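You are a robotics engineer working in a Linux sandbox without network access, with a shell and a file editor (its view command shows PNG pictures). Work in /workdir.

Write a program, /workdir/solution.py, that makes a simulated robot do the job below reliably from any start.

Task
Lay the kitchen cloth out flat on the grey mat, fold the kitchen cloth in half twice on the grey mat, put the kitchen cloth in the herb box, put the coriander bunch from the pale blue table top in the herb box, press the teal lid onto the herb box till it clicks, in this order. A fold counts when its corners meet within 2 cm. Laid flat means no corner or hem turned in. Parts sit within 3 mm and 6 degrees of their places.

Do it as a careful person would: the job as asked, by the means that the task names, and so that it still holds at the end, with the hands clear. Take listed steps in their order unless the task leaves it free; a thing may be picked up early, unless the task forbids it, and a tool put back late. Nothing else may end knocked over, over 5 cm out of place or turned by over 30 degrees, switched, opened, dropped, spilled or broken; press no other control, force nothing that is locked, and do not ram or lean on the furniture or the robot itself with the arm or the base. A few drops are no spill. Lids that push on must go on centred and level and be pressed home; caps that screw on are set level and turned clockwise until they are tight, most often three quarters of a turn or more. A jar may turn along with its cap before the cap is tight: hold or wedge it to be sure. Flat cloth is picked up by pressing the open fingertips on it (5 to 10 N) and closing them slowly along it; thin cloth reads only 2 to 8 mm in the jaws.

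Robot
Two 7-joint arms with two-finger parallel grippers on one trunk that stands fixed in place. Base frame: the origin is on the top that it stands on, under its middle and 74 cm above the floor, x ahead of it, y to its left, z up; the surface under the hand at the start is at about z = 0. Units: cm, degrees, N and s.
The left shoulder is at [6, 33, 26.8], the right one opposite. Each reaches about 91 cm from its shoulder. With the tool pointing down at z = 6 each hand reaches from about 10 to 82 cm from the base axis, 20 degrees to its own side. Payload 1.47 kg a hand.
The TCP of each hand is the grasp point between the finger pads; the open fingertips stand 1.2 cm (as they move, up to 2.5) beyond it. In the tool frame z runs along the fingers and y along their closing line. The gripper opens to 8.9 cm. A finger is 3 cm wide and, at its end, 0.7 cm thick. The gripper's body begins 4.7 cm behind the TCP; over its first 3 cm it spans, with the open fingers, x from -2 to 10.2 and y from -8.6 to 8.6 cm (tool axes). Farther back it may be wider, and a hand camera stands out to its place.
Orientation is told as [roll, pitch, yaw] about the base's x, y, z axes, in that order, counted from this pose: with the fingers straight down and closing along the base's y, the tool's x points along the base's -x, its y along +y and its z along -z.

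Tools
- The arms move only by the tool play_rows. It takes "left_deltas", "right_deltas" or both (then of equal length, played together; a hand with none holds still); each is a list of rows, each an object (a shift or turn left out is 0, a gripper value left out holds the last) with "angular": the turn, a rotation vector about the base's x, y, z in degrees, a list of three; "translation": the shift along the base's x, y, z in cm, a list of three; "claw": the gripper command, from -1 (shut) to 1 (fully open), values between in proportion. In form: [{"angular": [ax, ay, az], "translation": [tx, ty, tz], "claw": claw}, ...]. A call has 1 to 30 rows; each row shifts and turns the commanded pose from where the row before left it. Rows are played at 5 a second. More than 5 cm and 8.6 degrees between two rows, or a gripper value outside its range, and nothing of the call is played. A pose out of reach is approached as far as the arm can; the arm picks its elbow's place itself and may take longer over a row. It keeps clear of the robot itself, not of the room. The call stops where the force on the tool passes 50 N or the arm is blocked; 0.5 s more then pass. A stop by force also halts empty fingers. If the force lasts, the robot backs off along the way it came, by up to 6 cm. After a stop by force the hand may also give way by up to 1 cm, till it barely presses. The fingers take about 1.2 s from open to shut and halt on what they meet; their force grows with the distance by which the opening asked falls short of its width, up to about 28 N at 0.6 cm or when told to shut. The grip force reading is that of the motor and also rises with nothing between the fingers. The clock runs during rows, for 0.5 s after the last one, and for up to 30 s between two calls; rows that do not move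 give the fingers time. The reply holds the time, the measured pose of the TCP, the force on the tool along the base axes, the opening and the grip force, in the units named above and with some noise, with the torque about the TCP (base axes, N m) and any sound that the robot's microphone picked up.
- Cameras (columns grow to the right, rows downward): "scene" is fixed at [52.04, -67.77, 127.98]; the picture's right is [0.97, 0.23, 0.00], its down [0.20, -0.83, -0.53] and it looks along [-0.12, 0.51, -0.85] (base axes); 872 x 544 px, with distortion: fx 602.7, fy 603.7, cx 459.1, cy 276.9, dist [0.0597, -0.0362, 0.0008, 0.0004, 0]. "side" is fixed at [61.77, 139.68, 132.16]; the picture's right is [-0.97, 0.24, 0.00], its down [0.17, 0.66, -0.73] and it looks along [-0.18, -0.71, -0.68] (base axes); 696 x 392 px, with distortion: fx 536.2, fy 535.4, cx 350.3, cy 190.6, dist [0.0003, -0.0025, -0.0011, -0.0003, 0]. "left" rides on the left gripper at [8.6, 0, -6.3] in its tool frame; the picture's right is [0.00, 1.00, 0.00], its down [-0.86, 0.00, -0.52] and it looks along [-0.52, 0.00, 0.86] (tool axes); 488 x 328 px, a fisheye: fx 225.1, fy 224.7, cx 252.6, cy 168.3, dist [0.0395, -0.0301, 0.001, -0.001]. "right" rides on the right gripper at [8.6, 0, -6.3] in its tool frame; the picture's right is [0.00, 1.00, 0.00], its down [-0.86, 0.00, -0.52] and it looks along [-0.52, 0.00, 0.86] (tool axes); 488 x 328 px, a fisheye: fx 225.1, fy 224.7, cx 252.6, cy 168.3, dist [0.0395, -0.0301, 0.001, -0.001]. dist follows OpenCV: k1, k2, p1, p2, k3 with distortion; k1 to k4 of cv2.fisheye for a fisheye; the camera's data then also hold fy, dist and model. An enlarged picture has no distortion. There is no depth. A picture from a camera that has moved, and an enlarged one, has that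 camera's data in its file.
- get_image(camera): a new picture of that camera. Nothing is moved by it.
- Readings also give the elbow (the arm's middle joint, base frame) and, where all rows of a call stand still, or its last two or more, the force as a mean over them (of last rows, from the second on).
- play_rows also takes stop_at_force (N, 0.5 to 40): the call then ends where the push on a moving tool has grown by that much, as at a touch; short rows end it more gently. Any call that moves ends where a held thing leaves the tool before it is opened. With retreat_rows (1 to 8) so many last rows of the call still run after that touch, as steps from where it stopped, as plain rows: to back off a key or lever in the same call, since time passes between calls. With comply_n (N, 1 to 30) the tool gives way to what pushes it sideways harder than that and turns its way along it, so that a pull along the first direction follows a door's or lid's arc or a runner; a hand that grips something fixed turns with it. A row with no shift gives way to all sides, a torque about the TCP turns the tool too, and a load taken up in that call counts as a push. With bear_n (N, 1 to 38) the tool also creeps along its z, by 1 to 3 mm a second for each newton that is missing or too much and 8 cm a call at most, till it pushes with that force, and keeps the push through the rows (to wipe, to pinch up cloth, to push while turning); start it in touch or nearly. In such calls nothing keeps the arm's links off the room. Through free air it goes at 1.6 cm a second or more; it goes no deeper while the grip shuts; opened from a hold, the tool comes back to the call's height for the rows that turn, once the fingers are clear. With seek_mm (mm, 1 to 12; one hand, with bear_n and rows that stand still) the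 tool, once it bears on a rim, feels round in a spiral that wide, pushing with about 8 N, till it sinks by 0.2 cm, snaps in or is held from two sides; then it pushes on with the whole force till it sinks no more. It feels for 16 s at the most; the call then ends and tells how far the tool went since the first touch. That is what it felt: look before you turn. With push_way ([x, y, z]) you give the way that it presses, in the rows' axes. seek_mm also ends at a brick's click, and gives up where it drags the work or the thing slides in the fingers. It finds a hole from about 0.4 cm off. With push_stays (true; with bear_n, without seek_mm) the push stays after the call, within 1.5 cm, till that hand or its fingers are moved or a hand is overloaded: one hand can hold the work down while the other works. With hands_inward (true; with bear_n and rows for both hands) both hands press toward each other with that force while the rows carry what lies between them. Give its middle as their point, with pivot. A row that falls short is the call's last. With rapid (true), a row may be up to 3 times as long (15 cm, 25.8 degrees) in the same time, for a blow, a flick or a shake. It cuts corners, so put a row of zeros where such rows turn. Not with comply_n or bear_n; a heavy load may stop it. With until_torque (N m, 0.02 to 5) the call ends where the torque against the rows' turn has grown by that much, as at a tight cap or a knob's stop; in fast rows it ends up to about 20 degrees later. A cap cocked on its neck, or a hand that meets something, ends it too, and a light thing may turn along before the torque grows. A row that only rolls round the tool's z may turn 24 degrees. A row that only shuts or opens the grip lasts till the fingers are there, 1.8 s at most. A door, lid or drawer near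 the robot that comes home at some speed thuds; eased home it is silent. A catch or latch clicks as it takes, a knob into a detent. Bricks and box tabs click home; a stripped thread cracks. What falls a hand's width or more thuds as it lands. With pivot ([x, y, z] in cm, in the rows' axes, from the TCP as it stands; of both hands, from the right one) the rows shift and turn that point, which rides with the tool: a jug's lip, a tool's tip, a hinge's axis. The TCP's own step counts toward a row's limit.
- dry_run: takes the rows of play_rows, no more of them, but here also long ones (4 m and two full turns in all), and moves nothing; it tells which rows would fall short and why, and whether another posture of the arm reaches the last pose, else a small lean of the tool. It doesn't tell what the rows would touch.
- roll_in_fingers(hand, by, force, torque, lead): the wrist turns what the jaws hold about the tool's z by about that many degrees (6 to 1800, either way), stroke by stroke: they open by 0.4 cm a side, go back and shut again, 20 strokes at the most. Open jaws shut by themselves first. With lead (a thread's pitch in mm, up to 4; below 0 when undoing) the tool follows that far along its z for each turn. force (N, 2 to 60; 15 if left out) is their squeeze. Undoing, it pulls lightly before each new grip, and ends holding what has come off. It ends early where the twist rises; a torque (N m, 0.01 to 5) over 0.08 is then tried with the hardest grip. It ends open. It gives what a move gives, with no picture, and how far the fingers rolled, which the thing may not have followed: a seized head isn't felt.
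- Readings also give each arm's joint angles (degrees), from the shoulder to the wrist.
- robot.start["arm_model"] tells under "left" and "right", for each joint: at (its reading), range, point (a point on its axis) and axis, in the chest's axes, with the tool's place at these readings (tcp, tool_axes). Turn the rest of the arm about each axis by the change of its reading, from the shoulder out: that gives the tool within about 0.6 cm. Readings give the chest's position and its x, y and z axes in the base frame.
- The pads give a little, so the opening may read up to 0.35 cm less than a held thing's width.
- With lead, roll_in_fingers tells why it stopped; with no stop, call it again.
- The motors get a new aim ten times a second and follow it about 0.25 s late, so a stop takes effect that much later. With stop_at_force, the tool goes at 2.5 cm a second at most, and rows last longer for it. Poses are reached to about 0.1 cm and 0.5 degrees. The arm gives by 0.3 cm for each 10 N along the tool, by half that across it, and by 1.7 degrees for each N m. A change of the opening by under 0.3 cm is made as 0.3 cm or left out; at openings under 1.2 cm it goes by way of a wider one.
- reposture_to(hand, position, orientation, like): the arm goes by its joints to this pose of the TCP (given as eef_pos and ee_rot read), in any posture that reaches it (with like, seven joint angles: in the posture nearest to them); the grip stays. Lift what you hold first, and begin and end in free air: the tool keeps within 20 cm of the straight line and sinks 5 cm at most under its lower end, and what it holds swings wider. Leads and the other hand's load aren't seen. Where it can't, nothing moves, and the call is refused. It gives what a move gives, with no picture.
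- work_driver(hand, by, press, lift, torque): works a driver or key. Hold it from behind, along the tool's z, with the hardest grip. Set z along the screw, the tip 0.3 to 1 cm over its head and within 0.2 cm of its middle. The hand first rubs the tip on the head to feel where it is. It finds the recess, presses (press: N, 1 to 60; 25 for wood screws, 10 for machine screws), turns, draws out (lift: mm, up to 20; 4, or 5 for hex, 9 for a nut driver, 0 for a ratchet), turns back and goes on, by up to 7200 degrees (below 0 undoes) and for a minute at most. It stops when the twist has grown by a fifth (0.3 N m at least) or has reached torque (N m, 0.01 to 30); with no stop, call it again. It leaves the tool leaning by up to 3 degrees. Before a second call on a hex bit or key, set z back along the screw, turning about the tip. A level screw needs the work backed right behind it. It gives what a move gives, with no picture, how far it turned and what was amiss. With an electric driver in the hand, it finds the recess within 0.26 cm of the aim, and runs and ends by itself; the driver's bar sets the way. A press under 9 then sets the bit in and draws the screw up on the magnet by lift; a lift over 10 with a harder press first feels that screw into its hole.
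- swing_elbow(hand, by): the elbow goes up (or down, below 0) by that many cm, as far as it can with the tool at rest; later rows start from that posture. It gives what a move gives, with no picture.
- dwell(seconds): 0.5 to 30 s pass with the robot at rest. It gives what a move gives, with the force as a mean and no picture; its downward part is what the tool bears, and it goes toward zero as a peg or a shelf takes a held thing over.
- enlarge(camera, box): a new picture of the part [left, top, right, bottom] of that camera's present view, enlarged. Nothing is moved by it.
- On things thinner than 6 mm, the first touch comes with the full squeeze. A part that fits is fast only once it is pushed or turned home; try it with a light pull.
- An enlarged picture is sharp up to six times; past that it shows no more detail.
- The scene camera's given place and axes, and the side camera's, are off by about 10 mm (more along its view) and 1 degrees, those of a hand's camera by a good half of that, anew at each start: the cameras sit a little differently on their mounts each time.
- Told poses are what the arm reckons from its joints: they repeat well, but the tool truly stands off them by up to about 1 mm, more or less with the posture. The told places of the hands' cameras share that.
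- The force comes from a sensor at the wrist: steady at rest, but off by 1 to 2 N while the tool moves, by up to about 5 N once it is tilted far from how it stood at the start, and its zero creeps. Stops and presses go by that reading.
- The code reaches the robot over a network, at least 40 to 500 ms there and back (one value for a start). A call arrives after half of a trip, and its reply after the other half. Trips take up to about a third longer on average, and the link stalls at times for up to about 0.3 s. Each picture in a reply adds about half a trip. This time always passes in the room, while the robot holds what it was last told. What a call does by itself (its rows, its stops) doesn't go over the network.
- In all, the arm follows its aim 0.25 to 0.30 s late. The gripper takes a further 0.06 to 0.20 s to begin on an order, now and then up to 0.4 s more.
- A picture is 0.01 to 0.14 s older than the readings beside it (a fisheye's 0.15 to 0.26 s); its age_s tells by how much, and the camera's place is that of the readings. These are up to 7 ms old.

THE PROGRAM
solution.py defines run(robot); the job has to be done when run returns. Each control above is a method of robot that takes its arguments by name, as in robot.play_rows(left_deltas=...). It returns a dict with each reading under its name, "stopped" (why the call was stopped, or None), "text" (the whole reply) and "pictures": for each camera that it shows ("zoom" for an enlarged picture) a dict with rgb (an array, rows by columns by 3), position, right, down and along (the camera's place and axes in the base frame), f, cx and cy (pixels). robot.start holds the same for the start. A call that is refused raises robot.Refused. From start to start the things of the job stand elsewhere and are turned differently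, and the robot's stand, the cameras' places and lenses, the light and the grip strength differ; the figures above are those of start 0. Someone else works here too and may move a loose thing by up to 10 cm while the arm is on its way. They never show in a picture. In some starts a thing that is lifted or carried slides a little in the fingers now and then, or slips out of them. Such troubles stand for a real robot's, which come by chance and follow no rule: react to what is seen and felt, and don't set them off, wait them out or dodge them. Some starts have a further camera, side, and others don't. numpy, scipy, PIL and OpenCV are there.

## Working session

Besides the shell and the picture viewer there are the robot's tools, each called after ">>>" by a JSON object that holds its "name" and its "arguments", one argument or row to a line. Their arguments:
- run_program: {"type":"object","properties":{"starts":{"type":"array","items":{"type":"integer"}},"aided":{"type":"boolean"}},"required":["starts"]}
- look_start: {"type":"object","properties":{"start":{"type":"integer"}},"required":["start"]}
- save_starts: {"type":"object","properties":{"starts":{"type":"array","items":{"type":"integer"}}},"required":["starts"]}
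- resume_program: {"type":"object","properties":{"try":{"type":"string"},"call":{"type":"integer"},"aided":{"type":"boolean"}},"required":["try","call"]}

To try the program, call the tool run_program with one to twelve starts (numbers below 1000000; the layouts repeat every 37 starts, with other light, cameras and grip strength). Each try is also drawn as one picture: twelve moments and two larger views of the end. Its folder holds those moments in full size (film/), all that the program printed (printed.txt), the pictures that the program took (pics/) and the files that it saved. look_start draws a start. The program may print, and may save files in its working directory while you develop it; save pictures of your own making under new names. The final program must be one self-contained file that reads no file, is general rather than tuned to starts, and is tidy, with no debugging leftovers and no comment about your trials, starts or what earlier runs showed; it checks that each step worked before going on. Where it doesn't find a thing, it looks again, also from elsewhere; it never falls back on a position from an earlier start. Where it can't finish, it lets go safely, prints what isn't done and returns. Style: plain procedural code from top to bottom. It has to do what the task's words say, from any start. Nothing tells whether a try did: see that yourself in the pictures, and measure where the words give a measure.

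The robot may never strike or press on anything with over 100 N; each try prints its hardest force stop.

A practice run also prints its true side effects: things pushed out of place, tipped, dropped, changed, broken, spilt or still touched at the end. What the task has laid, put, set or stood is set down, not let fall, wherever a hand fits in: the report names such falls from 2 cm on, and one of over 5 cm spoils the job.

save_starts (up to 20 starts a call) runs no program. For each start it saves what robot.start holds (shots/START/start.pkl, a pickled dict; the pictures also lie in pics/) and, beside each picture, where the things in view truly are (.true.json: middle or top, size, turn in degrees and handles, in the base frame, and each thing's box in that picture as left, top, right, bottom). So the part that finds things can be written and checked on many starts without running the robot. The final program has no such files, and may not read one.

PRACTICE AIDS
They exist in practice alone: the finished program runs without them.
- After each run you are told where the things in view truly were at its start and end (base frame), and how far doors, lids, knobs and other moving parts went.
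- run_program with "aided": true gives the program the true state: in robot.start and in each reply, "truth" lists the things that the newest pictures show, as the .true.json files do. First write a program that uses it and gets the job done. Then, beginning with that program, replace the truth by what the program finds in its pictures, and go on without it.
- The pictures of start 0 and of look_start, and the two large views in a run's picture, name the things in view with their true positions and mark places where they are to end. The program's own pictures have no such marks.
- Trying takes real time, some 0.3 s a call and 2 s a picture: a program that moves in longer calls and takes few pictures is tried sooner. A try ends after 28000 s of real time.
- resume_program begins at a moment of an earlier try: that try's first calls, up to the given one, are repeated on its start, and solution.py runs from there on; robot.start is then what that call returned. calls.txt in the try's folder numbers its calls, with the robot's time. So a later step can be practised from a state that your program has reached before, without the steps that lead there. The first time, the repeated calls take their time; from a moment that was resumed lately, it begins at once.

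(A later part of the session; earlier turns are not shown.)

```bash
cd /workdir/dev; cat cloth.py
```

```text
import itertools, re
from core import *

CLOTH_SIZE = (32.5, 25.5)
BOX_SIZE = (22.6, 17.6)
DIAGONAL = 41.4
CHECK = 4.0
PINCH = 6.5
TUCK = 0.95
PATIENCE = 1300
INWARD = {"left": -1.0, "right": 1.0}
FACING = {"left": -270.0, "right": -90.0}


def tidied(mask, radius):
    disc = cv2.getStructuringElement(cv2.MORPH_ELLIPSE, (2 * int(radius) + 1,) * 2)
    return cv2.morphologyEx(cv2.morphologyEx(mask.astype(np.uint8), cv2.MORPH_CLOSE, disc), cv2.MORPH_OPEN, disc) > 0


def cloth_mask(view):
    rgb = cv2.GaussianBlur(view["rgb"], (0, 0), 0.08 / view["step"] + 0.3)
    light, warm, red = tones(rgb)
    plain = view["seen"] & (warm < 0.35) & (light > 4)
    warm, red = warm - np.percentile(warm[plain], 75), red - np.percentile(red[plain], 75)
    checks = (red > 0.62) & view["seen"] & (light > 3.4)
    near = ndimage.distance_transform_edt(~checks) * view["step"] < 3.6
    mask = (warm > 0.33) & (red > 0.08) & near & view["seen"]
    labels, count = ndimage.label(tidied(mask, 0.3 / view["step"]))
    if not count:
        return None
    index = np.arange(1, count + 1)
    mix = np.minimum(ndimage.sum(checks, labels, index), ndimage.sum(red < 0.5, labels, index))
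    if mix.max() * view["step"] ** 2 < 8:
        return None
    return ndimage.binary_fill_holes(labels == index[mix.argmax()])


def outline_of(view, mask):
    """The mask's outline as world points 0.1 cm apart, counter-clockwise."""
    contours, _ = cv2.findContours(mask.astype(np.uint8), cv2.RETR_EXTERNAL, cv2.CHAIN_APPROX_NONE)
    pixels = max(contours, key=len)[:, 0]
    points = ndimage.gaussian_filter1d(view["xy"][pixels[:, 1], pixels[:, 0]], 1.5, axis=0, mode="wrap")
    if cv2.contourArea(points.astype(np.float32), oriented=True) < 0:
        points = points[::-1]
    run = np.r_[0, np.cumsum(np.linalg.norm(np.diff(points, axis=0), axis=1))]
    return np.stack([np.interp(np.arange(0, run[-1], 0.1), run, column) for column in points.T], axis=1)


def cross(a, b):
    return a[..., 0] * b[..., 1] - a[..., 1] * b[..., 0]


def find_tips(view, mask, outline):
    """The outline's convex tips; 'clean' tells how much each looks like one bare corner of the cloth."""
    ahead, behind = np.roll(outline, -25, axis=0) - outline, np.roll(outline, 25, axis=0) - outline
    opening = np.degrees(np.arctan2(cross(ahead, behind), np.sum(ahead * behind, axis=1))) % 360
    peaks = np.flatnonzero((opening < 145) & (opening == ndimage.minimum_filter1d(opening, 35, mode="wrap")))
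    red = ndimage.gaussian_filter(tones(view["rgb"])[2], 0.2 / view["step"])
    slope = np.gradient(red, axis=0) + 1j * np.gradient(red, axis=1)
    inside = ndimage.distance_transform_edt(mask) * view["step"] > 0.55
    tips = []
    for peak in peaks:
        sides, rough = [], 0.0
        for way in (1, -1):
            points = outline[(peak + way * np.arange(6, 42)) % len(outline)]
            _, spread, axes = np.linalg.svd(points - points.mean(axis=0), full_matrices=False)
            sides.append(axes[0] * np.sign(axes[0] @ (points[-1] - points[0])))
            rough = max(rough, spread[1] / 6)
        angle = (heading(sides[1]) - heading(sides[0])) % 360
        inward = towards(heading(sides[0]) + angle / 2)
        patch = slope[inside & (np.linalg.norm(view["xy"] - outline[peak], axis=-1) < 6)]
        grain = np.sum(patch ** 4 / (np.abs(patch) ** 2 + 1e-12)) / (np.sum(np.abs(patch) ** 2) + 1e-9)
        aligned = -np.real(grain * np.exp(-4j * np.radians(heading(inward))))
        clean = np.clip(aligned / 0.6, 0, 1) * np.exp(-((angle - 87) / 28) ** 2 - (rough / 0.25) ** 2)
        tips.append({"at": outline[peak], "inward": inward, "sides": sides, "angle": angle, "clean": clean,
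                     "aligned": aligned, "rough": rough})
    return tips


def check_runs_on(view, tip, size=12.0):
    """How well the check pattern at a tip carries on into the cloth, as it does where no other layer covers it."""
    red = ndimage.gaussian_filter(tones(view["rgb"])[2], 0.15 / view["step"])
    ticks = np.arange(0.6, 0.6 + size, 0.25)
    blocks = round(size / CHECK)
    best = -1.0
    for first, second, scale in itertools.product(range(-12, 13, 3), range(-12, 13, 3), (0.95, 1.0, 1.05)):
        axes = np.array([towards(heading(tip["inward"]) + angle) for angle in (first - 45, second + 45)])
        points = tip["at"] + scale * np.stack(np.meshgrid(ticks, ticks, indexing="ij"), axis=-1) @ axes
        patch = ndimage.map_coordinates(red, np.moveaxis(points - view["xy"][0, 0], -1, 0) / view["step"], order=1)
        wave = np.exp(2j * np.pi * ticks / CHECK)
        waves = np.array([(patch * along).reshape(blocks, -1, blocks, len(ticks) // blocks).mean(axis=(1, 3))
                          for along in (wave[:, None], wave[None])])
        waves = waves / np.maximum(np.abs(waves), 0.06)
        best = max(best, np.real(waves * np.conj(waves[:, :1, :1])).min(axis=0).mean())
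    return best


def read_cloth(view):
    mask = cloth_mask(view)
    if mask is None:
        return None
    outline = outline_of(view, mask)
    centre, size, angle = cv2.minAreaRect(outline.astype(np.float32))
    if size[0] < size[1]:
        size, angle = size[::-1], angle + 90
    whole = not np.any(ndimage.binary_dilation(mask, iterations=3) & ~ndimage.binary_erosion(view["seen"]))
    return {"view": view, "mask": mask, "outline": outline, "tips": find_tips(view, mask, outline), "whole": whole,
            "area": mask.sum() * view["step"] ** 2, "centre": np.array(centre), "size": np.array(size), "angle": angle}


def fit_sides(outline, centre, angle, size):
    """The four straight sides that follow most of an outline, and how far the outline stays from each corner."""
    def misfit(values, stiffness):
        corners = values.reshape(4, 2)
        sides = np.roll(corners, -1, axis=0) - corners
        ways = sides / np.linalg.norm(sides, axis=1, keepdims=True)
        outside = cross(outline[::4, None] - corners, ways).max(axis=1)
        return np.r_[softened(outside, 0.25), stiffness * (sides[0] + sides[2]), 0.1 * stiffness * sides[0] @ ways[1]]

    corners = centre + (np.array([[1, 1], [-1, 1], [-1, -1], [1, -1]]) * size / 2) @ frame_of(angle)
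    for stiffness in (3.0, 0.2):
        corners = optimize.least_squares(misfit, corners.ravel(), args=(stiffness,)).x.reshape(4, 2)
    long, short = corners[[0, 3]].mean(axis=0) - corners[1:3].mean(axis=0), corners[:2].mean(axis=0) - corners[2:].mean(axis=0)
    return {"centre": corners.mean(axis=0), "angle": heading(long), "size": np.linalg.norm([long, short], axis=1),
            "corners": corners, "diagonals": np.linalg.norm(corners[:2] - corners[2:], axis=1),
            "gaps": np.linalg.norm(outline[None] - corners[:, None], axis=2).min(axis=1)}


def cloth_places(pictures):
    """Where wide pictures show the cloth."""
    shapes = [read_cloth(top_view(corrected(picture), now["mat"]["centre"] + [0, 12], 42, 1.0, 0.25)) for picture in pictures]
    return [shape["centre"] for shape in shapes if shape and shape["area"] > 60]


def see_cloth(guess, half=26.0, z=0.6):
    """The cloth's shape as seen from above; the search widens if it is not where it was expected."""
    middle = now["mat"]["centre"]
    elsewhere = [middle + [-8, 32], middle, middle + [8, 30], middle + [0, -28]]
    for _ in range(7):
        picture = corrected(look(hand_for(guess), guess, half, z))
        shape = read_cloth(top_view(picture, guess, half, z, 0.12))
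        if shape and shape["whole"]:
            return dict(shape, box=fit_sides(shape["outline"], shape["centre"], shape["angle"], shape["size"]))
        places = cloth_places([shoot(hand_for(guess))]) or [elsewhere[0]]
        guess, half, elsewhere = places[0], 27.0, elsewhere[1:] + elsewhere[:1]
    raise Trouble("the cloth is not to be seen")


def ground_at(xy):
    mat = now["mat"]
    return MAT_Z * np.all(np.abs((xy - mat["centre"]) @ frame_of(mat["angle"]).T) < mat["size"] / 2)


def finger_reach(width):
    """How far the fingertips stand beyond the grasp point."""
    return 2.5 - 1.3 * (width / FULL_WIDTH) ** 1.5


def grip_pose(hand, xy, yaw, width, period=180.0, lean=(0, 0)):
    """The pose in which the fingertips, opened this wide, just meet the cloth at this place."""
    pose = aim(hand, xy, 3.0, yaw, lean, period)
    axes = axes_of(pose)
    height = ground_at(xy) + 0.2 + np.abs(axes[2, :2]) @ [1.5, width / 2 + 0.7]
    pose[:3] = np.r_[xy, height] - finger_reach(width) * axes[:, 2]
    return pose


def come_down(poses, width):
    travel({hand: raised(pose, pose[2] + 3.5) for hand, pose in poses.items()}, height=10, width=width)
    move({hand: [pose] for hand, pose in poses.items()}, speed=8)


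def pinch(grips, width, ways=None):
    """Press the open fingertips on the cloth and close them along it; given a way, the finger on that side stays put."""
    shifts = {hand: ways[hand] * width / 2 if ways else np.zeros(2) for hand in grips}
    come_down({hand: grip - np.r_[shifts[hand], 0, 0, 0, 0] for hand, grip in grips.items()}, width)
    play({hand: [STILL] * 2 for hand in grips}, bear_n=10)
    play({hand: [{"claw": claw_for(step), "translation": [*shift / 6, 0.001]} for step in np.linspace(width, 0, 7)[1:]]
          + [{"claw": -1.0}] for hand, shift in shifts.items()}, bear_n=10)
    need_hold(grips)


def spread(ways, widths, pull=0.0):
    """With the shut fingertips pressed on the cloth, draw one out the given way; the other follows by the pull only."""
    steps = {hand: np.linspace(0, widths[hand], 10) for hand in ways}
    play({hand: [STILL] * 2 for hand in ways}, bear_n=8)
    play({hand: [{"claw": claw_for(after), "translation": [*(((after - before) / 2 + pull / 9) * way),
                                                            finger_reach(after) - finger_reach(before)]}
                 for before, after in zip(steps[hand], steps[hand][1:])] + [STILL] for hand, way in ways.items()}, bear_n=10)


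def holds(hand):
    return now["claw"][hand] == -1 and width_of(hand) > 0.015


def need_hold(hands):
    if not all(holds(hand) for hand in hands):
        raise Trouble("the cloth is not in the fingers")


def let_go(hands, width=4.4):
    if width:
        set_jaws(hands, width)
    move({hand: [backed(pose_of(hand), 8)] for hand in hands})


def put_cloth_down():
    """Bring whatever the hands still hold of the cloth down on to the mat, and let go of it."""
    holders = [hand for hand in HANDS if holds(hand)]
    for hand in HANDS:
        if hand not in holders:
            let_go([hand], FULL_WIDTH)
            travel({hand: park_pose(hand)})
    middle = now["mat"]["centre"]
    if any(pose_of(hand)[2] > 6 for hand in holders):
        gap = max(hand_gap(), 26) if len(holders) == 2 else 0
        yaws = {hand: pose_of(hand)[3] for hand in HANDS}
        for shift, z in ((-6, 24), (6, 5)):
            step = pair_poses(middle + [shift, 0], gap, 0, z, yaws)
            move({hand: [step[hand]] for hand in holders}, speed=15)
    if holders:
        let_go(holders)


def pair_poses(middle, gap, turn, z, yaws, lean=(0, 0)):
    """Poses of both hands, a gap apart on a line turned so far from the y axis."""
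    half = gap / 2 * towards(90 + turn)
    return {"left": aim("left", middle + half, z, yaws["left"] + turn, lean),
            "right": aim("right", middle - half, z, yaws["right"] + turn, lean)}


def through(steps):
    return {hand: [step[hand] for step in steps] for hand in HANDS}


def in_box(points, box, margin):
    local = np.abs((points - box["centre"]) @ frame_of(box["angle"]).T)
    return np.all(local < np.divide(BOX_SIZE, 2) - margin)


def near_rim(xy):
    """Whether a hand that comes down here would meet the box, as it was last seen."""
    return "box" in now and in_box(xy, now["box"], -5.5) and not in_box(xy, now["box"], 4.5)


def pick_up(shape):
    """Pinch the cloth near a tip of its outline and lift it; gives the hand that holds it."""
    def grip_at(hand, tip):
        return grip_pose(hand, tip["at"] + 3 * tip["inward"], heading(tip["inward"]), 5.0)

    def cost(choice):
        hand, tip = choice
        grip = grip_at(hand, tip)
        return (strain(hand, grip) + 2 * (hand == "right") + 9 * near_rim(grip[:2]) - tip["clean"]
                - np.linalg.norm(tip["at"] - shape["centre"]) / 12)

    hand, tip = min(itertools.product(HANDS, shape["tips"]), key=cost)
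    grip, top = grip_at(hand, tip), hang_pose(hand)
    travel({other(hand): park_pose(other(hand), grip)})
    pinch({hand: grip}, 5.0)
    move({hand: [aim(hand, grip, 22, grip[3]), aim(hand, (2 * grip[:2] + top[:2]) / 3, 42, grip[3])]})
    return hand


def hang_place():
    return np.array([35.0, np.clip(now["mat"]["centre"][1], 6, 30)])


def hang_pose(hand, shift=0.0, z=57.0, twist=0.0):
    pose = aim(hand, hang_place() + [7, -6 * INWARD[hand]], 57, FACING[hand] - INWARD[hand] * twist, (0, 40 * INWARD[hand]))
    return pose + [shift - 7, 0, z - 57, 0, 0, 0]


def side_pose(hand, point, back):
    """The hand held level with its camera on top, pointing at a point from this far back."""
    way = 105 * INWARD[hand]
    return backed(np.r_[point, way - 180, 88 * towards(way)], back)


def hanging_tips(views, index):
    """The downward tips of the hanging cloth in one view; the other views show what lies behind it."""
    logs = [np.log(cv2.GaussianBlur(view["rgb"], (0, 0), 1.0) + 8) for view in views]
    warm = [log[..., 0] - log[..., 2] for log in logs]
    change = np.min([np.abs(logs[index] - log).max(axis=-1) for log in logs if log is not logs[index]], axis=0)
    view = views[index]
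    plain = np.median(np.min(warm, axis=0)[view["seen"]])
    mask = (warm[index] - np.min(warm, axis=0) > 0.22) | (change > 0.15) & (warm[index] > plain + 0.6)
    labels, count = ndimage.label(tidied(mask & view["seen"], 0.15 / view["step"]))
    if not count:
        return []
    mask = ndimage.binary_fill_holes(labels == 1 + np.bincount(labels.ravel())[1:].argmax())
    if mask.sum() * view["step"] ** 2 < 10:
        return []
    hidden = view["xy"][~view["seen"]]
    tips = [tip for tip in find_tips(view, mask, outline_of(view, mask))
            if tip["inward"][1] > 0.2 and np.all(np.linalg.norm(hidden - tip["at"], axis=1) > 0.5)]
    return sorted(tips, key=lambda tip: tip["at"][1])[:4]


def meeting_point(starts, ends):
    """The point nearest to several rays, and its greatest distance from them."""
    across = np.array([np.eye(3) - np.outer(unit(end - start), unit(end - start)) for start, end in zip(starts, ends)])
    point = np.linalg.solve(across.sum(axis=0), np.einsum("nij,nj->i", across, starts))
    return point, np.linalg.norm(np.einsum("nij,nj->ni", across, point - starts), axis=1).max()


def lowest_tip(pictures, shifts, origin, axes):
    """The lowest tip of the cloth, from pictures with the cloth shifted along x, and the way from it into the cloth."""
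    views = [plane_view(picture, [0, 30], 26, 0.12, origin, axes) for picture in pictures]
    offsets = np.outer(shifts, [1.0, 0, 0])
< truncated lines 311-314 >
...                   origin + np.array([tip["at"] for tip in tips]) @ axes - offsets)
        if miss < 1.0 and np.linalg.norm((point - origin)[:2]) < 15 and point[2] > 5:
            found.append((point[2] + 6 * miss, point, unit(sum(tip["inward"] for tip in tips)) @ axes))
    return min(found, key=lambda entry: entry[0])[1:] if found else None


def watch_pose(hand):
    return side_pose(hand, np.r_[hang_place(), 28], 21)


def find_lowest(taker, height, twist):
    """Show the hanging cloth to the other hand's camera, in other ways if need be, till its lowest tip is found."""
    holder, watch = other(taker), watch_pose(taker)
    move({holder: [hang_pose(holder, -7, height, twist)]}, speed=20)
    if pose_of(taker)[2] > 35 or np.linalg.norm(pose_of(taker)[4:]) < 70:
        settle_posture(taker, watch, {"left": (50, 130, -150), "right": (85, 93, -138)}[taker])
    move({taker: [watch]}, speed=20, widths={taker: FULL_WIDTH})
    for drop, turn, shifts in ((0, twist, (-7, 0, 7)), (0, (twist + 60) % 70 - 25, (7, 0, -7)), (9, twist, (-7, 0, 7))):
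        pictures = []
        for shift in shifts:
            if pictures or drop or turn != twist:
                move({holder: [hang_pose(holder, shift, height - drop, turn)]}, speed=7)
            rest(2.0 if pictures or not (drop or turn != twist) else 3.5)
            pictures.append(corrected(shoot(taker)))
        found = lowest_tip(pictures, shifts, np.r_[hang_place(), 0], np.array([axes_of(watch)[:, 1], [0, 0, 1]]))
        if found:
            return found[0] - hang_pose(holder, 0, height - drop)[:3], found[1], turn
    raise Trouble("no tip of the hanging cloth is to be seen")


def take_lowest(taker, depth, beyond, height, twist):
    """Let the cloth hang from the other hand and take its lowest tip this deep, reaching so far beyond; tells how long it hung."""
    holder = other(taker)
    drop, inward, twist = find_lowest(taker, height, twist)
    top = hang_pose(holder, np.clip(2 - drop[0], -7, 7), min(57, 23 - drop[2]), twist)
    point = top[:3] + drop + depth * inward
    move({holder: [top], taker: [side_pose(taker, point, 14)]}, speed=7)
    rest(1.5)
    move({taker: [side_pose(taker, point, -beyond)]}, speed=10)
    set_jaws([taker], 0)
    return np.linalg.norm(drop)


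def hand_gap():
    return np.linalg.norm(pose_of("left")[:3] - pose_of("right")[:3])


def swing_round(stations, gap):
    """Take both hands through pairs of poses while they keep this gap, so that the cloth between them stays slack."""
    steps, before = [], {hand: pose_of(hand) for hand in HANDS}
    for after in stations:
        for share in np.linspace(0, 1, 7)[1:]:
            step = {hand: before[hand] + share * (after[hand] - before[hand]) for hand in HANDS}
            line = step["left"][:3] - step["right"][:3]
            for hand in HANDS:
                step[hand][:3] -= INWARD[hand] * (gap * unit(line) - line) / 2
            steps.append(step)
        before = after
    move(through(steps), speed=15)


def hand_over(taker):
    """Swing the hand that took the lowest tip up beside the other one, which then lets the cloth fall straight."""
    holder, gap = other(taker), max(hand_gap() - 3, 21)
    level = {hand: aim(hand, hang_place() - [0, INWARD[hand] * gap / 2], 42, FACING[hand], (0, 40 * INWARD[hand]))
             for hand in HANDS}
    top = hang_pose(taker, -3, 56)
    beside = aim(holder, top[:2] - [0, INWARD[holder] * 0.9 * gap], 56 - 0.43 * gap, FACING[holder], (0, 35 * INWARD[holder]))
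    swing_round([level, {taker: top, holder: beside}], gap)
    set_jaws([holder], FULL_WIDTH)
    move({holder: [backed(pose_of(holder), 8)]})


def stretch(middle, gap, z, yaws):
    """Draw the hands apart in small steps until the cloth between them is taut; gives the gap that just spans it."""
    def pull():
        return (force_on("right")[1] - force_on("left")[1]) / 2

    slack = pull()
    for _ in range(10):
        gap += 0.9
        move(through([pair_poses(middle, gap, 0, z, yaws)]), speed=4)
        need_hold(HANDS)
        if pull() - slack > 0.7:
            return gap - 0.2 - (pull() - slack) / 3
    return gap


def hold_diagonal(holder, passes):
    """Pass the cloth from hand to hand by its lowest tip until the hands hold opposite corners."""
    bite, misses = (1.8, -0.2), 0
    while misses < 3 and passes < 5:
        taker = other(holder)
        length = take_lowest(taker, *bite, 57 if passes else 50, (0, 40, -20)[misses])
        need_hold([holder])
        if not holds(taker) or passes and width_of(taker) > 0.6 and not misses:
            bite, misses = (0.9, -1.0) if holds(taker) else (1.8, 1.3), misses + 1
            let_go([taker], FULL_WIDTH)
        elif passes and length > 32.5:
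            return
        else:
            hand_over(taker)
            holder, passes, bite, misses = taker, passes + 1, (1.8, -0.2), 0
    raise Trouble("the cloth does not come to hang from one corner")


def upper_tip(view, middle):
    """The tip of the upper half of a cloth that lies folded on its diagonal; a blunt tip is squared up on either side."""
    shape, tips = read_cloth(view), []
    for tip in shape["tips"] if shape else []:
        ways = [tip["inward"]] if 50 < tip["angle"] < 130 else []
        if tip["angle"] > 105:
            ways += [towards(heading(side) + turn) for side, turn in zip(tip["sides"], (45, -45))]
        tips += [dict(tip, inward=way) for way in ways if way[0] > 0.7 and abs(tip["at"][1] - middle[1]) < 14]
    tips = [dict(tip, upper=check_runs_on(view, tip)) for tip in tips]
    return max((tip for tip in tips if tip["upper"] > 0.68), key=lambda tip: tip["upper"] + 0.2 * tip["clean"], default=None)


def lay_triangle(free):
    """Trail the cloth, held by its diagonal, on to the mat; one hand lets go and finds the tip of the upper half."""
    middle, gap = now["mat"]["centre"] + [0, 2], hand_gap()
    swing_round([pair_poses(middle - [8, 0], gap - 3, 0, 29, FACING)], gap - 3)
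    slope = ((-15, 27), (-9, 22), (2, 10), (8, 5.5), (13, 5))
    move(through([pair_poses(middle + [x, 0], gap + 3.3, 0, z, FACING) for x, z in slope]), speed=15)
    let_go([free])
    travel({free: view_pose(free, middle - [0, 9 * INWARD[free]], 36, -180 + 60 * INWARD[free])}, width=FULL_WIDTH)
    return upper_tip(top_view(corrected(shoot(free, middle + [2, 0], 17)), middle + [2, 0], 19, 0.7, 0.12), middle)


def corner_grips(hand, place, way):
    """The two poses, half a turn apart, for a pinch that ends at this place and closes along this way."""
    return [grip_pose(hand, place, heading(way) + turn, PINCH, 360) for turn in (90, -90)]


def plan_lay(grips, ways, way):
    """How to hang the cloth from a long edge and trail it over the mat, this way along x; hands with ways are yet to pinch."""
    middle, line = now["mat"]["centre"] + [2, 0], grips["left"][:2] - grips["right"][:2]
    centre, turn = grips["right"][:2] + line / 2, wrap(heading(line) - 90)
    gap = min(np.linalg.norm(line) - 0.5, CLOTH_SIZE[0] - 8)
    start, end = middle + [-0.5 - 20.5 * way, 0], middle + [8.5 * way, 0]
    yaws = {hand: grips[hand][3] - turn * (hand in ways) for hand in HANDS}
    lift = [{hand: aim(hand, centre + share * (start - centre) - INWARD[hand] * gap / 2 * towards(90 + turn * (1 - share)),
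                       z, yaws[hand] + (1 - share) * (grips[hand][3] - yaws[hand]), (1 - share) * grips[hand][4:])
             for hand in HANDS} for share, z in ((0.05, 10), (0.3, 18), (0.5, 23), (0.75, 26), (1, 27))]
    paths = through([grips, *lift, pair_poses(end, gap, 0, 3, yaws)])
    cost = abs(turn) / 150 + sum(strain(hand, path[0]) + 0.5 * strain(hand, path[-1]) for hand, path in paths.items())
    jump = max(np.abs(np.diff(path, axis=0)[:, 3]).max() for path in paths.values())
    if jump > 120 or clearance(*paths.values()) < 0:
        cost = np.inf
    return {"grips": {hand: grips[hand] for hand in ways}, "ways": ways, "lift": lift, "yaws": yaws, "start": start,
            "end": end, "gap": gap, "cost": cost, "turn": turn}


def lay_cloth(plan, flip=False):
    """Pinch up, hang and trail the cloth; with the same face up, the fingers smooth the pinched corners out as they open."""
    start, end, yaws = plan["start"], plan["end"], plan["yaws"]
    way = unit(end - start)
    pinch(plan["grips"], PINCH, plan["ways"])
    move(through(plan["lift"]), speed=15)
    gap = stretch(start, plan["gap"], 27, yaws)
    slope = ((start + 5 * way, 22), (end - 7 * way, 7.5))
    steps = [pair_poses(place, gap, 0, z, yaws) for place, z in slope]
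    if flip:
        move(through([*steps, pair_poses(end, gap, 0, 4.5, yaws)]), speed=15)
        return let_go(HANDS, 3.0)
    outward = {hand: -inward @ frame_of(-plan["turn"]) for hand, inward in plan["ways"].items()}
    places = {hand: end - [0, INWARD[hand] * gap / 2] + (hand not in outward) * 2 * way for hand in HANDS}
    steps.append({hand: aim(hand, places[hand], 5.2, yaws[hand]) for hand in HANDS})
    slack = np.clip(0.7 * (gap - plan["gap"] - 0.5), 0, 2)
    steps.append({hand: grip_pose(hand, places[hand] - slack * outward.get(hand, np.zeros(2)), yaws[hand], 0, 360) for hand in HANDS})
    move(through(steps), speed=15)
    spread(outward, dict.fromkeys(outward, PINCH + 1), 1.5)
    let_go(HANDS, PINCH + 1)


def open_out(shape):
    """Get the corners of a long edge of the heap into the hands, by way of its diagonal, and lay it out from them."""
    holder, passes, free = pick_up(shape), 0, "left"
    for _ in range(5):
        hold_diagonal(holder, passes)
        tip = lay_triangle(free)
        holder, passes, held = other(free), int(tip is not None), pose_of(other(free))
        if tip and (tip["at"][1] - now["mat"]["centre"][1] - 2) * INWARD[free] < 0:
            short, long = (towards(heading(tip["inward"]) + turn * INWARD[free]) for turn in (-45, 45))
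            way = unit(short + 0.15 * long)
            plan = min((plan_lay({holder: held, free: grip}, {free: way}, -1)
                        for grip in corner_grips(free, tip["at"] + 0.3 * short + 1.3 * long + PINCH * way, way)),
                       key=lambda plan: plan["cost"])
            if plan["cost"] < 8:
                return lay_cloth(plan)
        move({holder: [raised(held, 22), aim(holder, (held[:2] + 2 * hang_place()) / 3, 46, held[3])], free: [park_pose(free)]})
        free = holder if tip else free
    raise Trouble("no corner of the cloth comes to lie bare")


def implied_tips(shape):
    """Tips at the corners that the sides of a nearly open cloth point to, which stand in for corners that are turned in."""
    box = shape["box"]
    if shape["area"] < 0.75 * np.prod(CLOTH_SIZE):
        return []
    outline = np.vstack([np.linspace(a, b, int(10 * np.linalg.norm(b - a)), endpoint=False)
                         for a, b in zip(box["corners"], np.roll(box["corners"], -1, axis=0))])
    tips = find_tips(shape["view"], shape["mask"], outline)
    gaps = [np.linalg.norm(shape["outline"] - tip["at"], axis=1).min() for tip in tips]
    return [dict(tip, clean=0.6 * tip["clean"] * np.exp(-(gap / 3) ** 2)) for tip, gap in zip(tips, gaps)]


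def best_edge(shape, flip):
    """The best plan to lay the cloth anew, turned over or not, from the bare corners of a long edge; None if there is none."""
    best, most = None, 0.0
    for tips, way in itertools.product(itertools.permutations(shape["tips"] + implied_tips(shape), 2), (-1, 1)):
        line = tips[0]["at"] - tips[1]["at"]
        clean = min(0.4, *(tip["clean"] for tip in tips))
        slant = max(abs(wrap(heading(tip["inward"]) - heading(line) - way * angle)) for tip, angle in zip(tips, (135, 45)))
        if abs(np.linalg.norm(line) - CLOTH_SIZE[0] + 1) > 2.5 or slant > 25 or clean < 0.08:
            continue
        ways = {hand: tip["inward"] for hand, tip in zip(HANDS, tips)}
        for grips in itertools.product(*(corner_grips(hand, tip["at"] + 7.8 * ways[hand], ways[hand])
                                         for hand, tip in zip(HANDS, tips))):
            plan = plan_lay(dict(zip(HANDS, grips)), ways, -way if flip else way)
            merit = clean / (1 + plan["cost"] / 2)
            if plan["cost"] < 6 and merit > most:
                best, most = plan, merit
    return best


def on_mat(box, slant):
    """Whether the cloth's sides lie on the mat, the long ones along y within this slant."""
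    mat = now["mat"]
    inside = np.abs((box["corners"] - mat["centre"]) @ frame_of(mat["angle"]).T) < mat["size"] / 2 + 0.7
    return inside.all() and abs(wrap(box["angle"] - 90, 180)) < slant


def lies_open(shape, slack):
    """Whether the cloth lies spread out on the mat, with its size right within the slack."""
    return (np.all(np.abs(shape["box"]["size"] - CLOTH_SIZE) < slack + 0.2) and on_mat(shape["box"], 15)
            and shape["area"] > np.prod(np.subtract(CLOTH_SIZE, slack)))


def pull_corners(box, first):
    """Smooth two opposite corners outward, and draw the diagonal between them out to its length."""
    frame, grips, ways, widths = frame_of(box["angle"]), {}, {}, {}
    for hand, index in zip(HANDS, sorted((first, first + 2), key=lambda index: -box["corners"][index, 1])):
        corner = box["corners"][index]
        way = ways[hand] = unit(np.sign((corner - box["centre"]) @ frame.T) @ frame)
        widths[hand] = 6.0 if box["gaps"][index] > 0.45 else 0.0
        lean = aim(hand, corner - (5 - widths[hand] / 2) * way, 3, heading(way) - 90)[4:]
        grips[hand] = grip_pose(hand, corner - 6 * way, heading(way) - 90, 0, lean=lean)
    come_down(grips, 0)
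    spread(ways, widths, np.clip(DIAGONAL + 0.2 - box["diagonals"][first], 0, 3.5) / 2)
    let_go(HANDS, None)


def flatten(guess):
    """Work the cloth out until it lies flat and square on the mat; a corner that stays turned under is brought to the top."""
    lays, pulled = 0, []
    while now["reading"]["time_s"] < PATIENCE:
        shape = see_cloth(guess)
        box, guess = shape["box"], now["mat"]["centre"]
        tuck, nearly = box["gaps"].max(), lies_open(shape, 2.5)
        faults = DIAGONAL - box["diagonals"] + np.maximum(box["gaps"][:2], box["gaps"][2:])
        if lies_open(shape, 0.5) and tuck < TUCK and np.ptp(box["diagonals"]) < 1.0 + 0.4 * len(pulled):
            return shape
        try:
            if nearly and len(pulled) < 4 and tuck < max(TUCK, pulled[-1] - 0.25 if pulled else 3.0):
                pulled.append(tuck)
                pull_corners(box, faults.argmax() if tuck < TUCK else box["gaps"].argmax() % 2)
                continue
            flip = nearly and tuck >= TUCK and (len(pulled) > 0 or lays > 2)
            plan = best_edge(shape, flip) if lays < 7 and shape["area"] > 0.57 * np.prod(CLOTH_SIZE) else None
            lays, pulled = lays + 1 if plan else 0, []
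            lay_cloth(plan, flip) if plan else open_out(shape)
        except Trouble:
            put_cloth_down()
    raise Trouble("the cloth does not come to lie flat")
```

```bash
cd /workdir/dev; cat main.py things.py sight.py
```

```text
from things import *

STEPS = ("lay the cloth flat", "fold the cloth twice", "put the cloth in the box", "put the coriander in the box",
         "press the lid on the box")


def fold_and_stow(guess):
    """Flatten, fold and stow the cloth; after each step, go on from the last one that a look bears out. Gives the box."""
    middle, folds = now["mat"]["centre"], 0
    for _ in range(40):
        try:
            shape = see_cloth(guess) if folds else None
            while folds and not lies_folded(shape, folds):
                folds -= 1
            now["done"] = 2 if folds == 2 else min(folds, 1)
            if folds == 0:
                shape = flatten(guess)
                folds, guess = 1, middle
                fold_lengthwise(shape["box"])
            elif folds == 1:
                folds, guess = 2, middle + [2, 6]
                fold_across(shape["box"])
            else:
                stow_cloth(shape["box"], see_box(middle + [12, -32]))
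                if lies_in_box(see_box(now["box"]["centre"])):
                    return now["box"]
        except Trouble:
            if now["reading"]["time_s"] > PATIENCE:
                raise
            put_cloth_down()
    raise Trouble("the cloth does not come to lie folded in the box")


def run(robot):
    now.update(robot=robot, reading=robot.start, model=robot.start["arm_model"], lenses=robot.start["pictures"],
               camera_error=dict.fromkeys(HANDS, np.zeros(6)), done=0)
    try:
        places = cloth_places(survey())
        box = fold_and_stow(places[0] if places else now["mat"]["centre"] + [-8, 32])
        now["done"] = 3
        box = stow_bunch(box)
        now["done"] = 4
        close_box(box)
        print("Done.")
    except (Trouble, robot.Refused) as trouble:
        print(f"Stopped, as {trouble}. Not done: {'; '.join(STEPS[now['done']:])}.")
    try:
        let_go_safely()
    except (Trouble, robot.Refused) as trouble:
        print(f"The hands could not be taken clear: {trouble}")
from sight import *

HOVER = 13.0


def reaches(hand, xy):
    """Whether the hand can work at this place with its fingers straight down."""
    return 28 < np.linalg.norm(xy - shoulder(hand)[:2]) < 68


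def scout(finder, guess, name):
    """Look for a thing from high up: first where it is expected, then all round the mat."""
    around = now["mat"]["centre"] + np.array([[10, -32], [15, 35], [-16, -28], [0, 0], [-10, 35], [18, -15]])
    for place in (guess, *around):
        found = finder(corrected(look(hand_for(place), place)), place, 26)
        if found:
            return found
    raise Trouble(f"the {name} is not to be seen")


def see_box(guess):
    """The box, looked at again from straight above if a side of it does not show."""
    for _ in range(3):
        box = now["box"] = scout(find_box, guess, "box")
        if box["whole"]:
            break
        guess = box["centre"] + [1, 0]
    return box


def close_in(hand, finder, found, hover_for):
    """Hover over a thing with the hand open, and follow it until a picture from there confirms its place."""
    for _ in range(4):
        hover = hover_for(found)
        hover[:3] += 3 * axes_of(hover)[:, 0]
        travel({hand: hover}, height=17, width=FULL_WIDTH)
        before, found = found, finder(corrected(shoot(hand)), found["centre"], 11)
        if not found:
            break
        if np.linalg.norm(found["centre"] - before["centre"]) < 1.2:
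            return found
    raise Trouble("a thing is no longer where it was seen")


def easiest(hand, thing, z, lean=(0, 0), near=None):
    """The easier of the two poses over a thing with the jaws across it; with near, a small turn from that yaw counts too."""
    poses = [aim(hand, thing["centre"], z, thing["angle"] + flip, lean) for flip in (0, 180)]
    return min(poses, key=lambda pose: strain(hand, pose) + (0 if near is None else abs(pose[3] - near) / 400))


def confirm_box(hand, box):
    """The box as it shows from where this hand will work over it, if it shows whole from there."""
    def finder(*view):
        found = find_box(*view)
        return found if found and found["whole"] else box

    return close_in(hand, finder, box, lambda found: easiest(hand, found, BOX_Z + HOVER))


def need_grip(hand, least, most):
    if not least < width_of(hand) < most:
        raise Trouble("a thing is not in the fingers")


def lower(hand, z, force=3.0):
    """Go straight down to this height at most, and stop at a touch."""
    move({hand: [raised(pose_of(hand), z)]}, stop_at_force=force)


def let_go_safely():
    """Set down whatever a hand still holds, right where it is, and take the hands up."""
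    for hand in HANDS:
        if holds(hand):
            lower(hand, 2.8)
            set_jaws([hand], min(width_of(hand) + 3, FULL_WIDTH))
        pose = pose_of(hand)
        if pose[2] < 17:
            move({hand: [aim(hand, pose, 19, pose[3], pose[4:])]}, speed=12)


def way_into(hand, box, turn):
    """Poses that draw the hanging cloth over the end of the box nearer to the open table, and down on to its floor."""
    way = towards(box["angle"])
    way *= np.sign(way @ (now["mat"]["centre"] - [16, 0] - box["centre"]))
    return [tip_pose(hand, box["centre"] + run * way, z, heading(way) + turn)
            for run, z in ((13, 23), (13, 16.6), (11, 12.8), (5, 9.5), (2, 6), (-1, 1.6))], way


def rim_shows(hand, box):
    """Whether this hand's camera shows some of the rim where it is expected."""
    points, sides = edge_points(corrected(shoot(hand)), box_field, box["centre"], box["angle"], BOX_SIZE, BOX_Z, 1.5, 0.25)
    return np.sum(np.abs(side_misfit(points, sides, box["centre"], box["angle"], BOX_SIZE)) < 0.6)


def stow_cloth(piece, box):
    """Gather all layers of the folded cloth from its last fold, and set it down in the box with its corners trailing."""
    inward = -towards(90 + wrap(piece["angle"] - 90, 180))
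    place = piece["centre"] + (FULL_WIDTH - 0.7 - piece["size"][0] / 2) * inward

    def grip_for(hand, turn):
        return grip_pose(hand, place, heading(inward) + turn, FULL_WIDTH, 360)

    def cost(choice):
        grip, path = grip_for(*choice), way_into(choice[0], box, choice[1])[0]
        return sum(strain(choice[0], pose) for pose in (grip, path[1], path[-1])) + abs(grip[3] - path[0][3]) / 400

    hand, turn = min(itertools.product(HANDS, (90, -90)), key=cost)
    travel({other(hand): park_pose(other(hand), box["centre"])})
    pinch({hand: grip_for(hand, turn)}, FULL_WIDTH, {hand: inward})
    move({hand: [raised(pose_of(hand), 23)]}, speed=14)
    for _ in range(3):
        need_hold([hand])
        path, way = way_into(hand, box, turn)
        move({hand: path[:2]}, speed=14)
        rest(1)
        move({hand: path[2:3]}, speed=8)
        if rim_shows(hand, box) > 20:
            break
        move({hand: [raised(path[0], 30)]}, speed=10)
        box = now["box"] = find_box(corrected(shoot(hand)), box["centre"], 14) or box
    need_hold([hand])
    move({hand: path[2:]}, stop_at_force=8)
    if np.linalg.norm(pose_of(hand)[:3] - path[-1][:3]) > 2:
        raise Trouble("the way into the box is blocked")
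    move({hand: [path[-1] - [*(3 * way), 1.0, 0, 0, 0]]}, widths={hand: 6.0}, speed=2.5)
    let_go([hand], None)


def lies_in_box(box):
    """Whether the picture from above the box shows the cloth inside the rim."""
    shape = read_cloth(top_view(corrected(shoot(hand_for(box["centre"]))), box["centre"], 20, BOX_Z, 0.15))
    return shape is not None and in_box(shape["outline"], box, -0.3)


def clear_of_box(pose, box):
    """Whether a low hand, its camera and the coriander in it stay off the box."""
    return not any(in_box(pose[:2] + run * axes_of(pose)[:2, 0], box, -3.5) for run in (-7, 0, 10))


def take_bunch(bunch, box):
    """Grip the coriander by its middle with the right hand; the lower finger of a leaning hand stays put meanwhile."""
    def grip_for(bunch):
        grips = [grip_pose("right", bunch["centre"], bunch["angle"] + flip, 5.5, 360) for flip in (0, 180)]
        return min(grips, key=lambda grip: strain("right", grip) - 3 * clear_of_box(grip, box))

    if in_box(bunch["centre"], box, -3):
        grip = grip_for(bunch) + [0, 0, 3, 0, 0, 0]
        travel({"right": backed(grip, 10)}, height=17, width=FULL_WIDTH)
    else:
        grip = grip_for(close_in("right", find_bunch, bunch, lambda bunch: backed(grip_for(bunch), 10)))
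    across = axes_of(grip)[:, 1]
    wide = grip + np.r_[across * np.clip(4 * across[2], -1, 1), 0, 0, 0]
    move({"right": [backed(wide, 6)]}, speed=12, widths={"right": 7.5})
    move({"right": [wide]}, stop_at_force=6)
    move({"right": [pose_of("right") + grip - wide]}, speed=2.5, widths={"right": 5.5})
    set_jaws(["right"], 0)
    need_grip("right", 2.0, 6.0)


def carry_bunch(bunch, box):
    """Lay the coriander along the middle of the box; if it lies too near the arm for a level grip, only draw it out."""
    travel({"left": park_pose("left")})
    take_bunch(bunch, box)
    grip, base = pose_of("right"), shoulder("right")[:2]
    if np.linalg.norm(grip[4:]) > 9 and np.linalg.norm(grip[:2] - base) < 28:
        spots = [np.r_[base + 30 * towards(angle), grip[2] + 0.8, grip[3:]] for angle in range(20, 80, 5)]
        spot = min(spots, key=lambda spot: np.linalg.norm(spot - grip) - 50 * clear_of_box(spot, box))
        move({"right": [raised(grip, spot[2]), spot]}, speed=8)
        lower("right", grip[2], 4.0)
        place = spot[:2]
    else:
        move({"right": [raised(grip, grip[2] + 2)]}, speed=6)
        need_grip("right", 2.0, 6.0)
        travel({"right": easiest("right", box, 11, near=grip[3])}, height=12.5)
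        need_grip("right", 2.0, 6.0)
        lower("right", 2.6, 4.0)
        place = box["centre"]
    let_go(["right"], width_of("right") + 2.0)
    return place


def stow_bunch(box):
    """Put the coriander in the box, and again if a look does not show it inside; gives the box."""
    guess = now["mat"]["centre"] + [-16, -28]
    for _ in range(9):
        bunch = scout(find_bunch, guess, "coriander")
        box = see_box(box["centre"])
        if in_box(bunch["centre"] + np.outer([-7.5, 7.5], towards(bunch["angle"])), box, 0.3):
            return box
        try:
            guess = carry_bunch(bunch, box)
        except Trouble:
            let_go_safely()
            guess = (bunch["centre"] + box["centre"]) / 2
    raise Trouble("the coriander does not come to lie in the box")


def take_lid(hand, lid):
    """Feel for the lid's plate, take the handle just above it and lift; gives the height at which it would stand on the table."""
    def grip_for(lid):
        return easiest(hand, lid, lid["z"], lid["lean"] * (np.linalg.norm(lid["lean"]) > 7))

    grip = grip_for(close_in(hand, find_lid, lid, lambda lid: backed(grip_for(lid), HOVER)))
    move({hand: [backed(grip, 6)]}, speed=12, widths={hand: 5.0})
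    move({hand: [backed(grip, 0.5)]}, stop_at_force=3)
    move({hand: [backed(pose_of(hand), 0.8)]})
    set_jaws([hand], 0)
    need_grip(hand, 1.2, 2.2)
    pose = pose_of(hand)
    move({hand: [raised(pose, pose[2] + 2 + 0.2 * np.linalg.norm(pose[4:]))]}, speed=8)


def lid_spot(box):
    """A place on the mat, clear of the box, that both hands reach."""
    middle = now["mat"]["centre"]
    spots = middle + np.array(list(itertools.product((0, -3, 3), (0, -3, 3, -6, 6))))
    return max(spots, key=lambda spot: sum(reaches(hand, spot) for hand in HANDS) + min(np.linalg.norm(spot - box["centre"]), 31) / 4)


def bring_lid(hand, spot, yaw):
    """Carry the lid to a spot, turning and levelling it only once it is under way."""
    pose = pose_of(hand)
    move({hand: [aim(hand, pose[:2] + 0.5 * (spot - pose[:2]), pose[2], pose[3]), aim(hand, spot, pose[2], yaw)]}, speed=16)
    need_grip(hand, 1.2, 2.2)


def set_lid_down(hand, spot):
    bring_lid(hand, spot, easiest(hand, {"centre": spot, "angle": pose_of(hand)[3]}, 5, near=pose_of(hand)[3])[3])
    move({hand: [raised(pose_of(hand), 6.5)]}, speed=10)
    lower(hand, 3.0)
    let_go([hand], 5.0)


def press_lid(hand, box):
    """Set the held lid on the box and press it, harder and harder, until it clicks; if it does not, lift it off again."""
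    top = easiest(hand, box, BOX_Z + 7, near=pose_of(hand)[3])
    if np.linalg.norm(pose_of(hand)[:2] - box["centre"]) > 45:
        bring_lid(hand, lid_spot(box), top[3])
    move({hand: [raised(pose_of(hand), top[2]), top]}, speed=14)
    need_grip(hand, 1.2, 2.2)
    move({hand: [raised(top, top[2] - 1.5)]}, speed=6)
    lower(hand, BOX_Z + 2)
    for force in (14, 25, 34):
        need_grip(hand, 1.2, 2.2)
        play({hand: [STILL] * 8}, bear_n=force)
        if re.search(r"heard:.*(snap|click)", now["reading"]["text"]):
            let_go([hand], 5.0)
            return True
    move({hand: [top]}, speed=8)
    return False


def close_box(box):
    """Press the lid on the box; a lid that no one hand can bring there, or that does not click, goes by way of the mat."""
    guess = now["mat"]["centre"] + [15, 35]
    for _ in range(9):
        lid = scout(find_lid, guess, "lid")
        guess = lid["centre"]
        hand = max(HANDS, key=lambda hand: 2 * reaches(hand, lid["centre"]) + reaches(hand, box["centre"])
                   + 0.5 * (hand == hand_for(lid["centre"])))
        closer = hand == "right" or reaches(hand, box["centre"])
        ready = closer and reaches(hand, lid["centre"]) and lid["z"] < 2.5
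        try:
            if ready:
                box = see_box(box["centre"])
            travel({other(hand): park_pose(other(hand), box["centre"])})
            if ready:
                box = confirm_box(hand, box)
            take_lid(hand, lid)
            guess = lid_spot(box)
            if ready and press_lid(hand, box):
                return box
            set_lid_down(hand, guess)
        except Trouble:
            let_go_safely()
    raise Trouble("the lid does not click on the box")
from folds import *

BOX_Z = 7.0
LID_SIZE = (22.8, 17.8)
LID_Z = 1.1
BUNCH_Z = 1.9


def box_field(rgb):
    """High on the cream rim of the box and low on what lies around it."""
    light, warm, _ = tones(rgb)
    return (light + 2.5 * np.minimum(warm, 0.8 - warm)) / 0.25


def fit_box(picture, centre, angle):
    """The rectangle of the rim's outer edge near a rough one, and how many points of that edge bear it out."""
    values, size = np.r_[centre, angle, 1.0], np.array(BOX_SIZE)

    def misfit(values):
        return np.r_[softened(side_misfit(points, sides, values[:2], values[2], values[3] * size), 0.1), 5 * (values[3] - 1)]

    for reach in (1.0, 0.6):
        points, sides = edge_points(picture, box_field, values[:2], values[2], values[3] * size, BOX_Z, reach, 0.25)
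        values = optimize.least_squares(misfit, values, x_scale="jac").x
    support = np.bincount(sides[np.abs(misfit(values)[:-1]) < 0.12], minlength=4)
    points, normals, _ = side_points(size, 1.5, 0.5)
    rings = [np.c_[values[:2] + (points + out * normals) @ frame_of(values[2]), np.full(len(points), BOX_Z)] for out in (-0.6, 1.2)]
    inner, outer = (tones(sample(picture, ring[None])[0])[1] for ring in rings)
    cream = np.percentile(inner, 15) - np.percentile(outer, 25)
    return {"centre": values[:2], "angle": values[2], "whole": support.min() > 4,
            "support": support.sum() * (np.sum(support > 4) > 2) * (0.04 < cream < 0.3)}


def find_box(picture, guess, half):
    """The middle and the turn of the box's rim, and whether all four of its sides show; or None."""
    view = top_view(picture, guess, half, BOX_Z, 0.4)
    matches = match_rectangle(view, cv2.GaussianBlur(box_field(view["rgb"]), (0, 0), 0.6), BOX_SIZE, 0.5)
    box = max((fit_box(picture, centre, angle) for centre, angle, _ in matches[:5]), key=lambda box: box["support"] * (1 + box["whole"]))
    return box if box["support"] > 80 else None


def find_lid(picture, guess, half):
    """The pose of the lid's plate, which may lie aslant, or None."""
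    view = top_view(picture, guess, half + 12, LID_Z, 0.15)
    _, warm, red = tones(cv2.GaussianBlur(view["rgb"], (0, 0), 0.8))
    labels, count = ndimage.label(tidied(view["seen"] & (red < -0.33) & (warm - red < 0.35), 3))
    if not count:
        return None
    mask = ndimage.binary_fill_holes(labels == 1 + np.bincount(labels.ravel())[1:].argmax())
    outline = outline_of(view, mask)[::3]
    centre, size, angle = cv2.minAreaRect(outline.astype(np.float32))
    free = ndimage.distance_transform_edt(np.pad(view["seen"], 1))[1:-1, 1:-1] * view["step"]
    hull = cv2.convexHull(outline.astype(np.float32))
    outer = np.array([cv2.pointPolygonTest(hull, point.tolist(), True) for point in outline]) < 0.25
    outline = outline[outer & (ndimage.map_coordinates(free, ((outline - view["xy"][0, 0]) / view["step"]).T, order=1) > 0.7)]
    if min(size) < 12 or len(outline) < 150:
        return None
    rays = np.c_[outline, np.full(len(outline), LID_Z)] - picture["position"]

    def misfit(pose, slack):
        axes = axes_of(pose)
        start, ways = (picture["position"] - pose[:3]) @ axes, rays @ axes
        beyond = np.abs(start[:2] - ways[:, :2] * start[2] / ways[:, 2:]) - np.divide(LID_SIZE, 2) + 1.8
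        outside = np.linalg.norm(np.maximum(beyond, 0), axis=1) + np.minimum(beyond.max(axis=1), 0) - 1.8
        return np.r_[softened(outside, slack), 0.03 * slack ** 0.5 * pose[4:]]

    pose = np.r_[centre, LID_Z, angle + 90 * (size[0] < size[1]), 0, 0]
    for slack in (2.0, 0.5, 0.15):
        pose = optimize.least_squares(misfit, pose, args=(slack,), x_scale="jac").x
    if np.median(np.abs(misfit(pose, 1.0))) > 0.15 or not -0.5 < pose[2] < 12 or np.linalg.norm(pose[4:]) > 45:
        return None
    return {"centre": pose[:2], "z": pose[2], "angle": pose[3], "lean": pose[4:]}


def find_bunch(picture, guess, half):
    """The coriander's middle and its way from the stalks to the leaves, or None."""
    view = top_view(picture, guess, half + 6, BUNCH_Z, 0.15)
    _, warm, red = tones(cv2.GaussianBlur(view["rgb"], (0, 0), 1.0))
    green = view["seen"] & (warm - red > 0.4) & (red < -0.05) & (warm > 0.1)
    labels, count = ndimage.label(tidied(green, 3))
    found = []
    for index in range(1, count + 1):
        leaves = view["xy"][labels == index]
        middle = leaves.mean(axis=0)
        if len(leaves) < 400:
            continue
        spread, axes = np.linalg.svd((leaves - middle) / np.sqrt(len(leaves)), full_matrices=False)[1:]
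        along, across = np.moveaxis((view["xy"] - middle) @ axes.T, -1, 0)
        stalks = [np.mean((warm - red)[(np.abs(across) < 0.8) & (np.abs(along + 6.5 * sign) < 1.2)]) for sign in (1, -1)]
        way = axes[0] * np.sign(stalks[0] - stalks[1])
        misfit = np.abs(np.log(spread / [2.6, 1.35])).sum()
        if misfit < 0.7:
            found.append({"centre": middle - 3 * way, "angle": heading(way), "misfit": misfit})
    return min(found, key=lambda bunch: bunch["misfit"], default=None)
```

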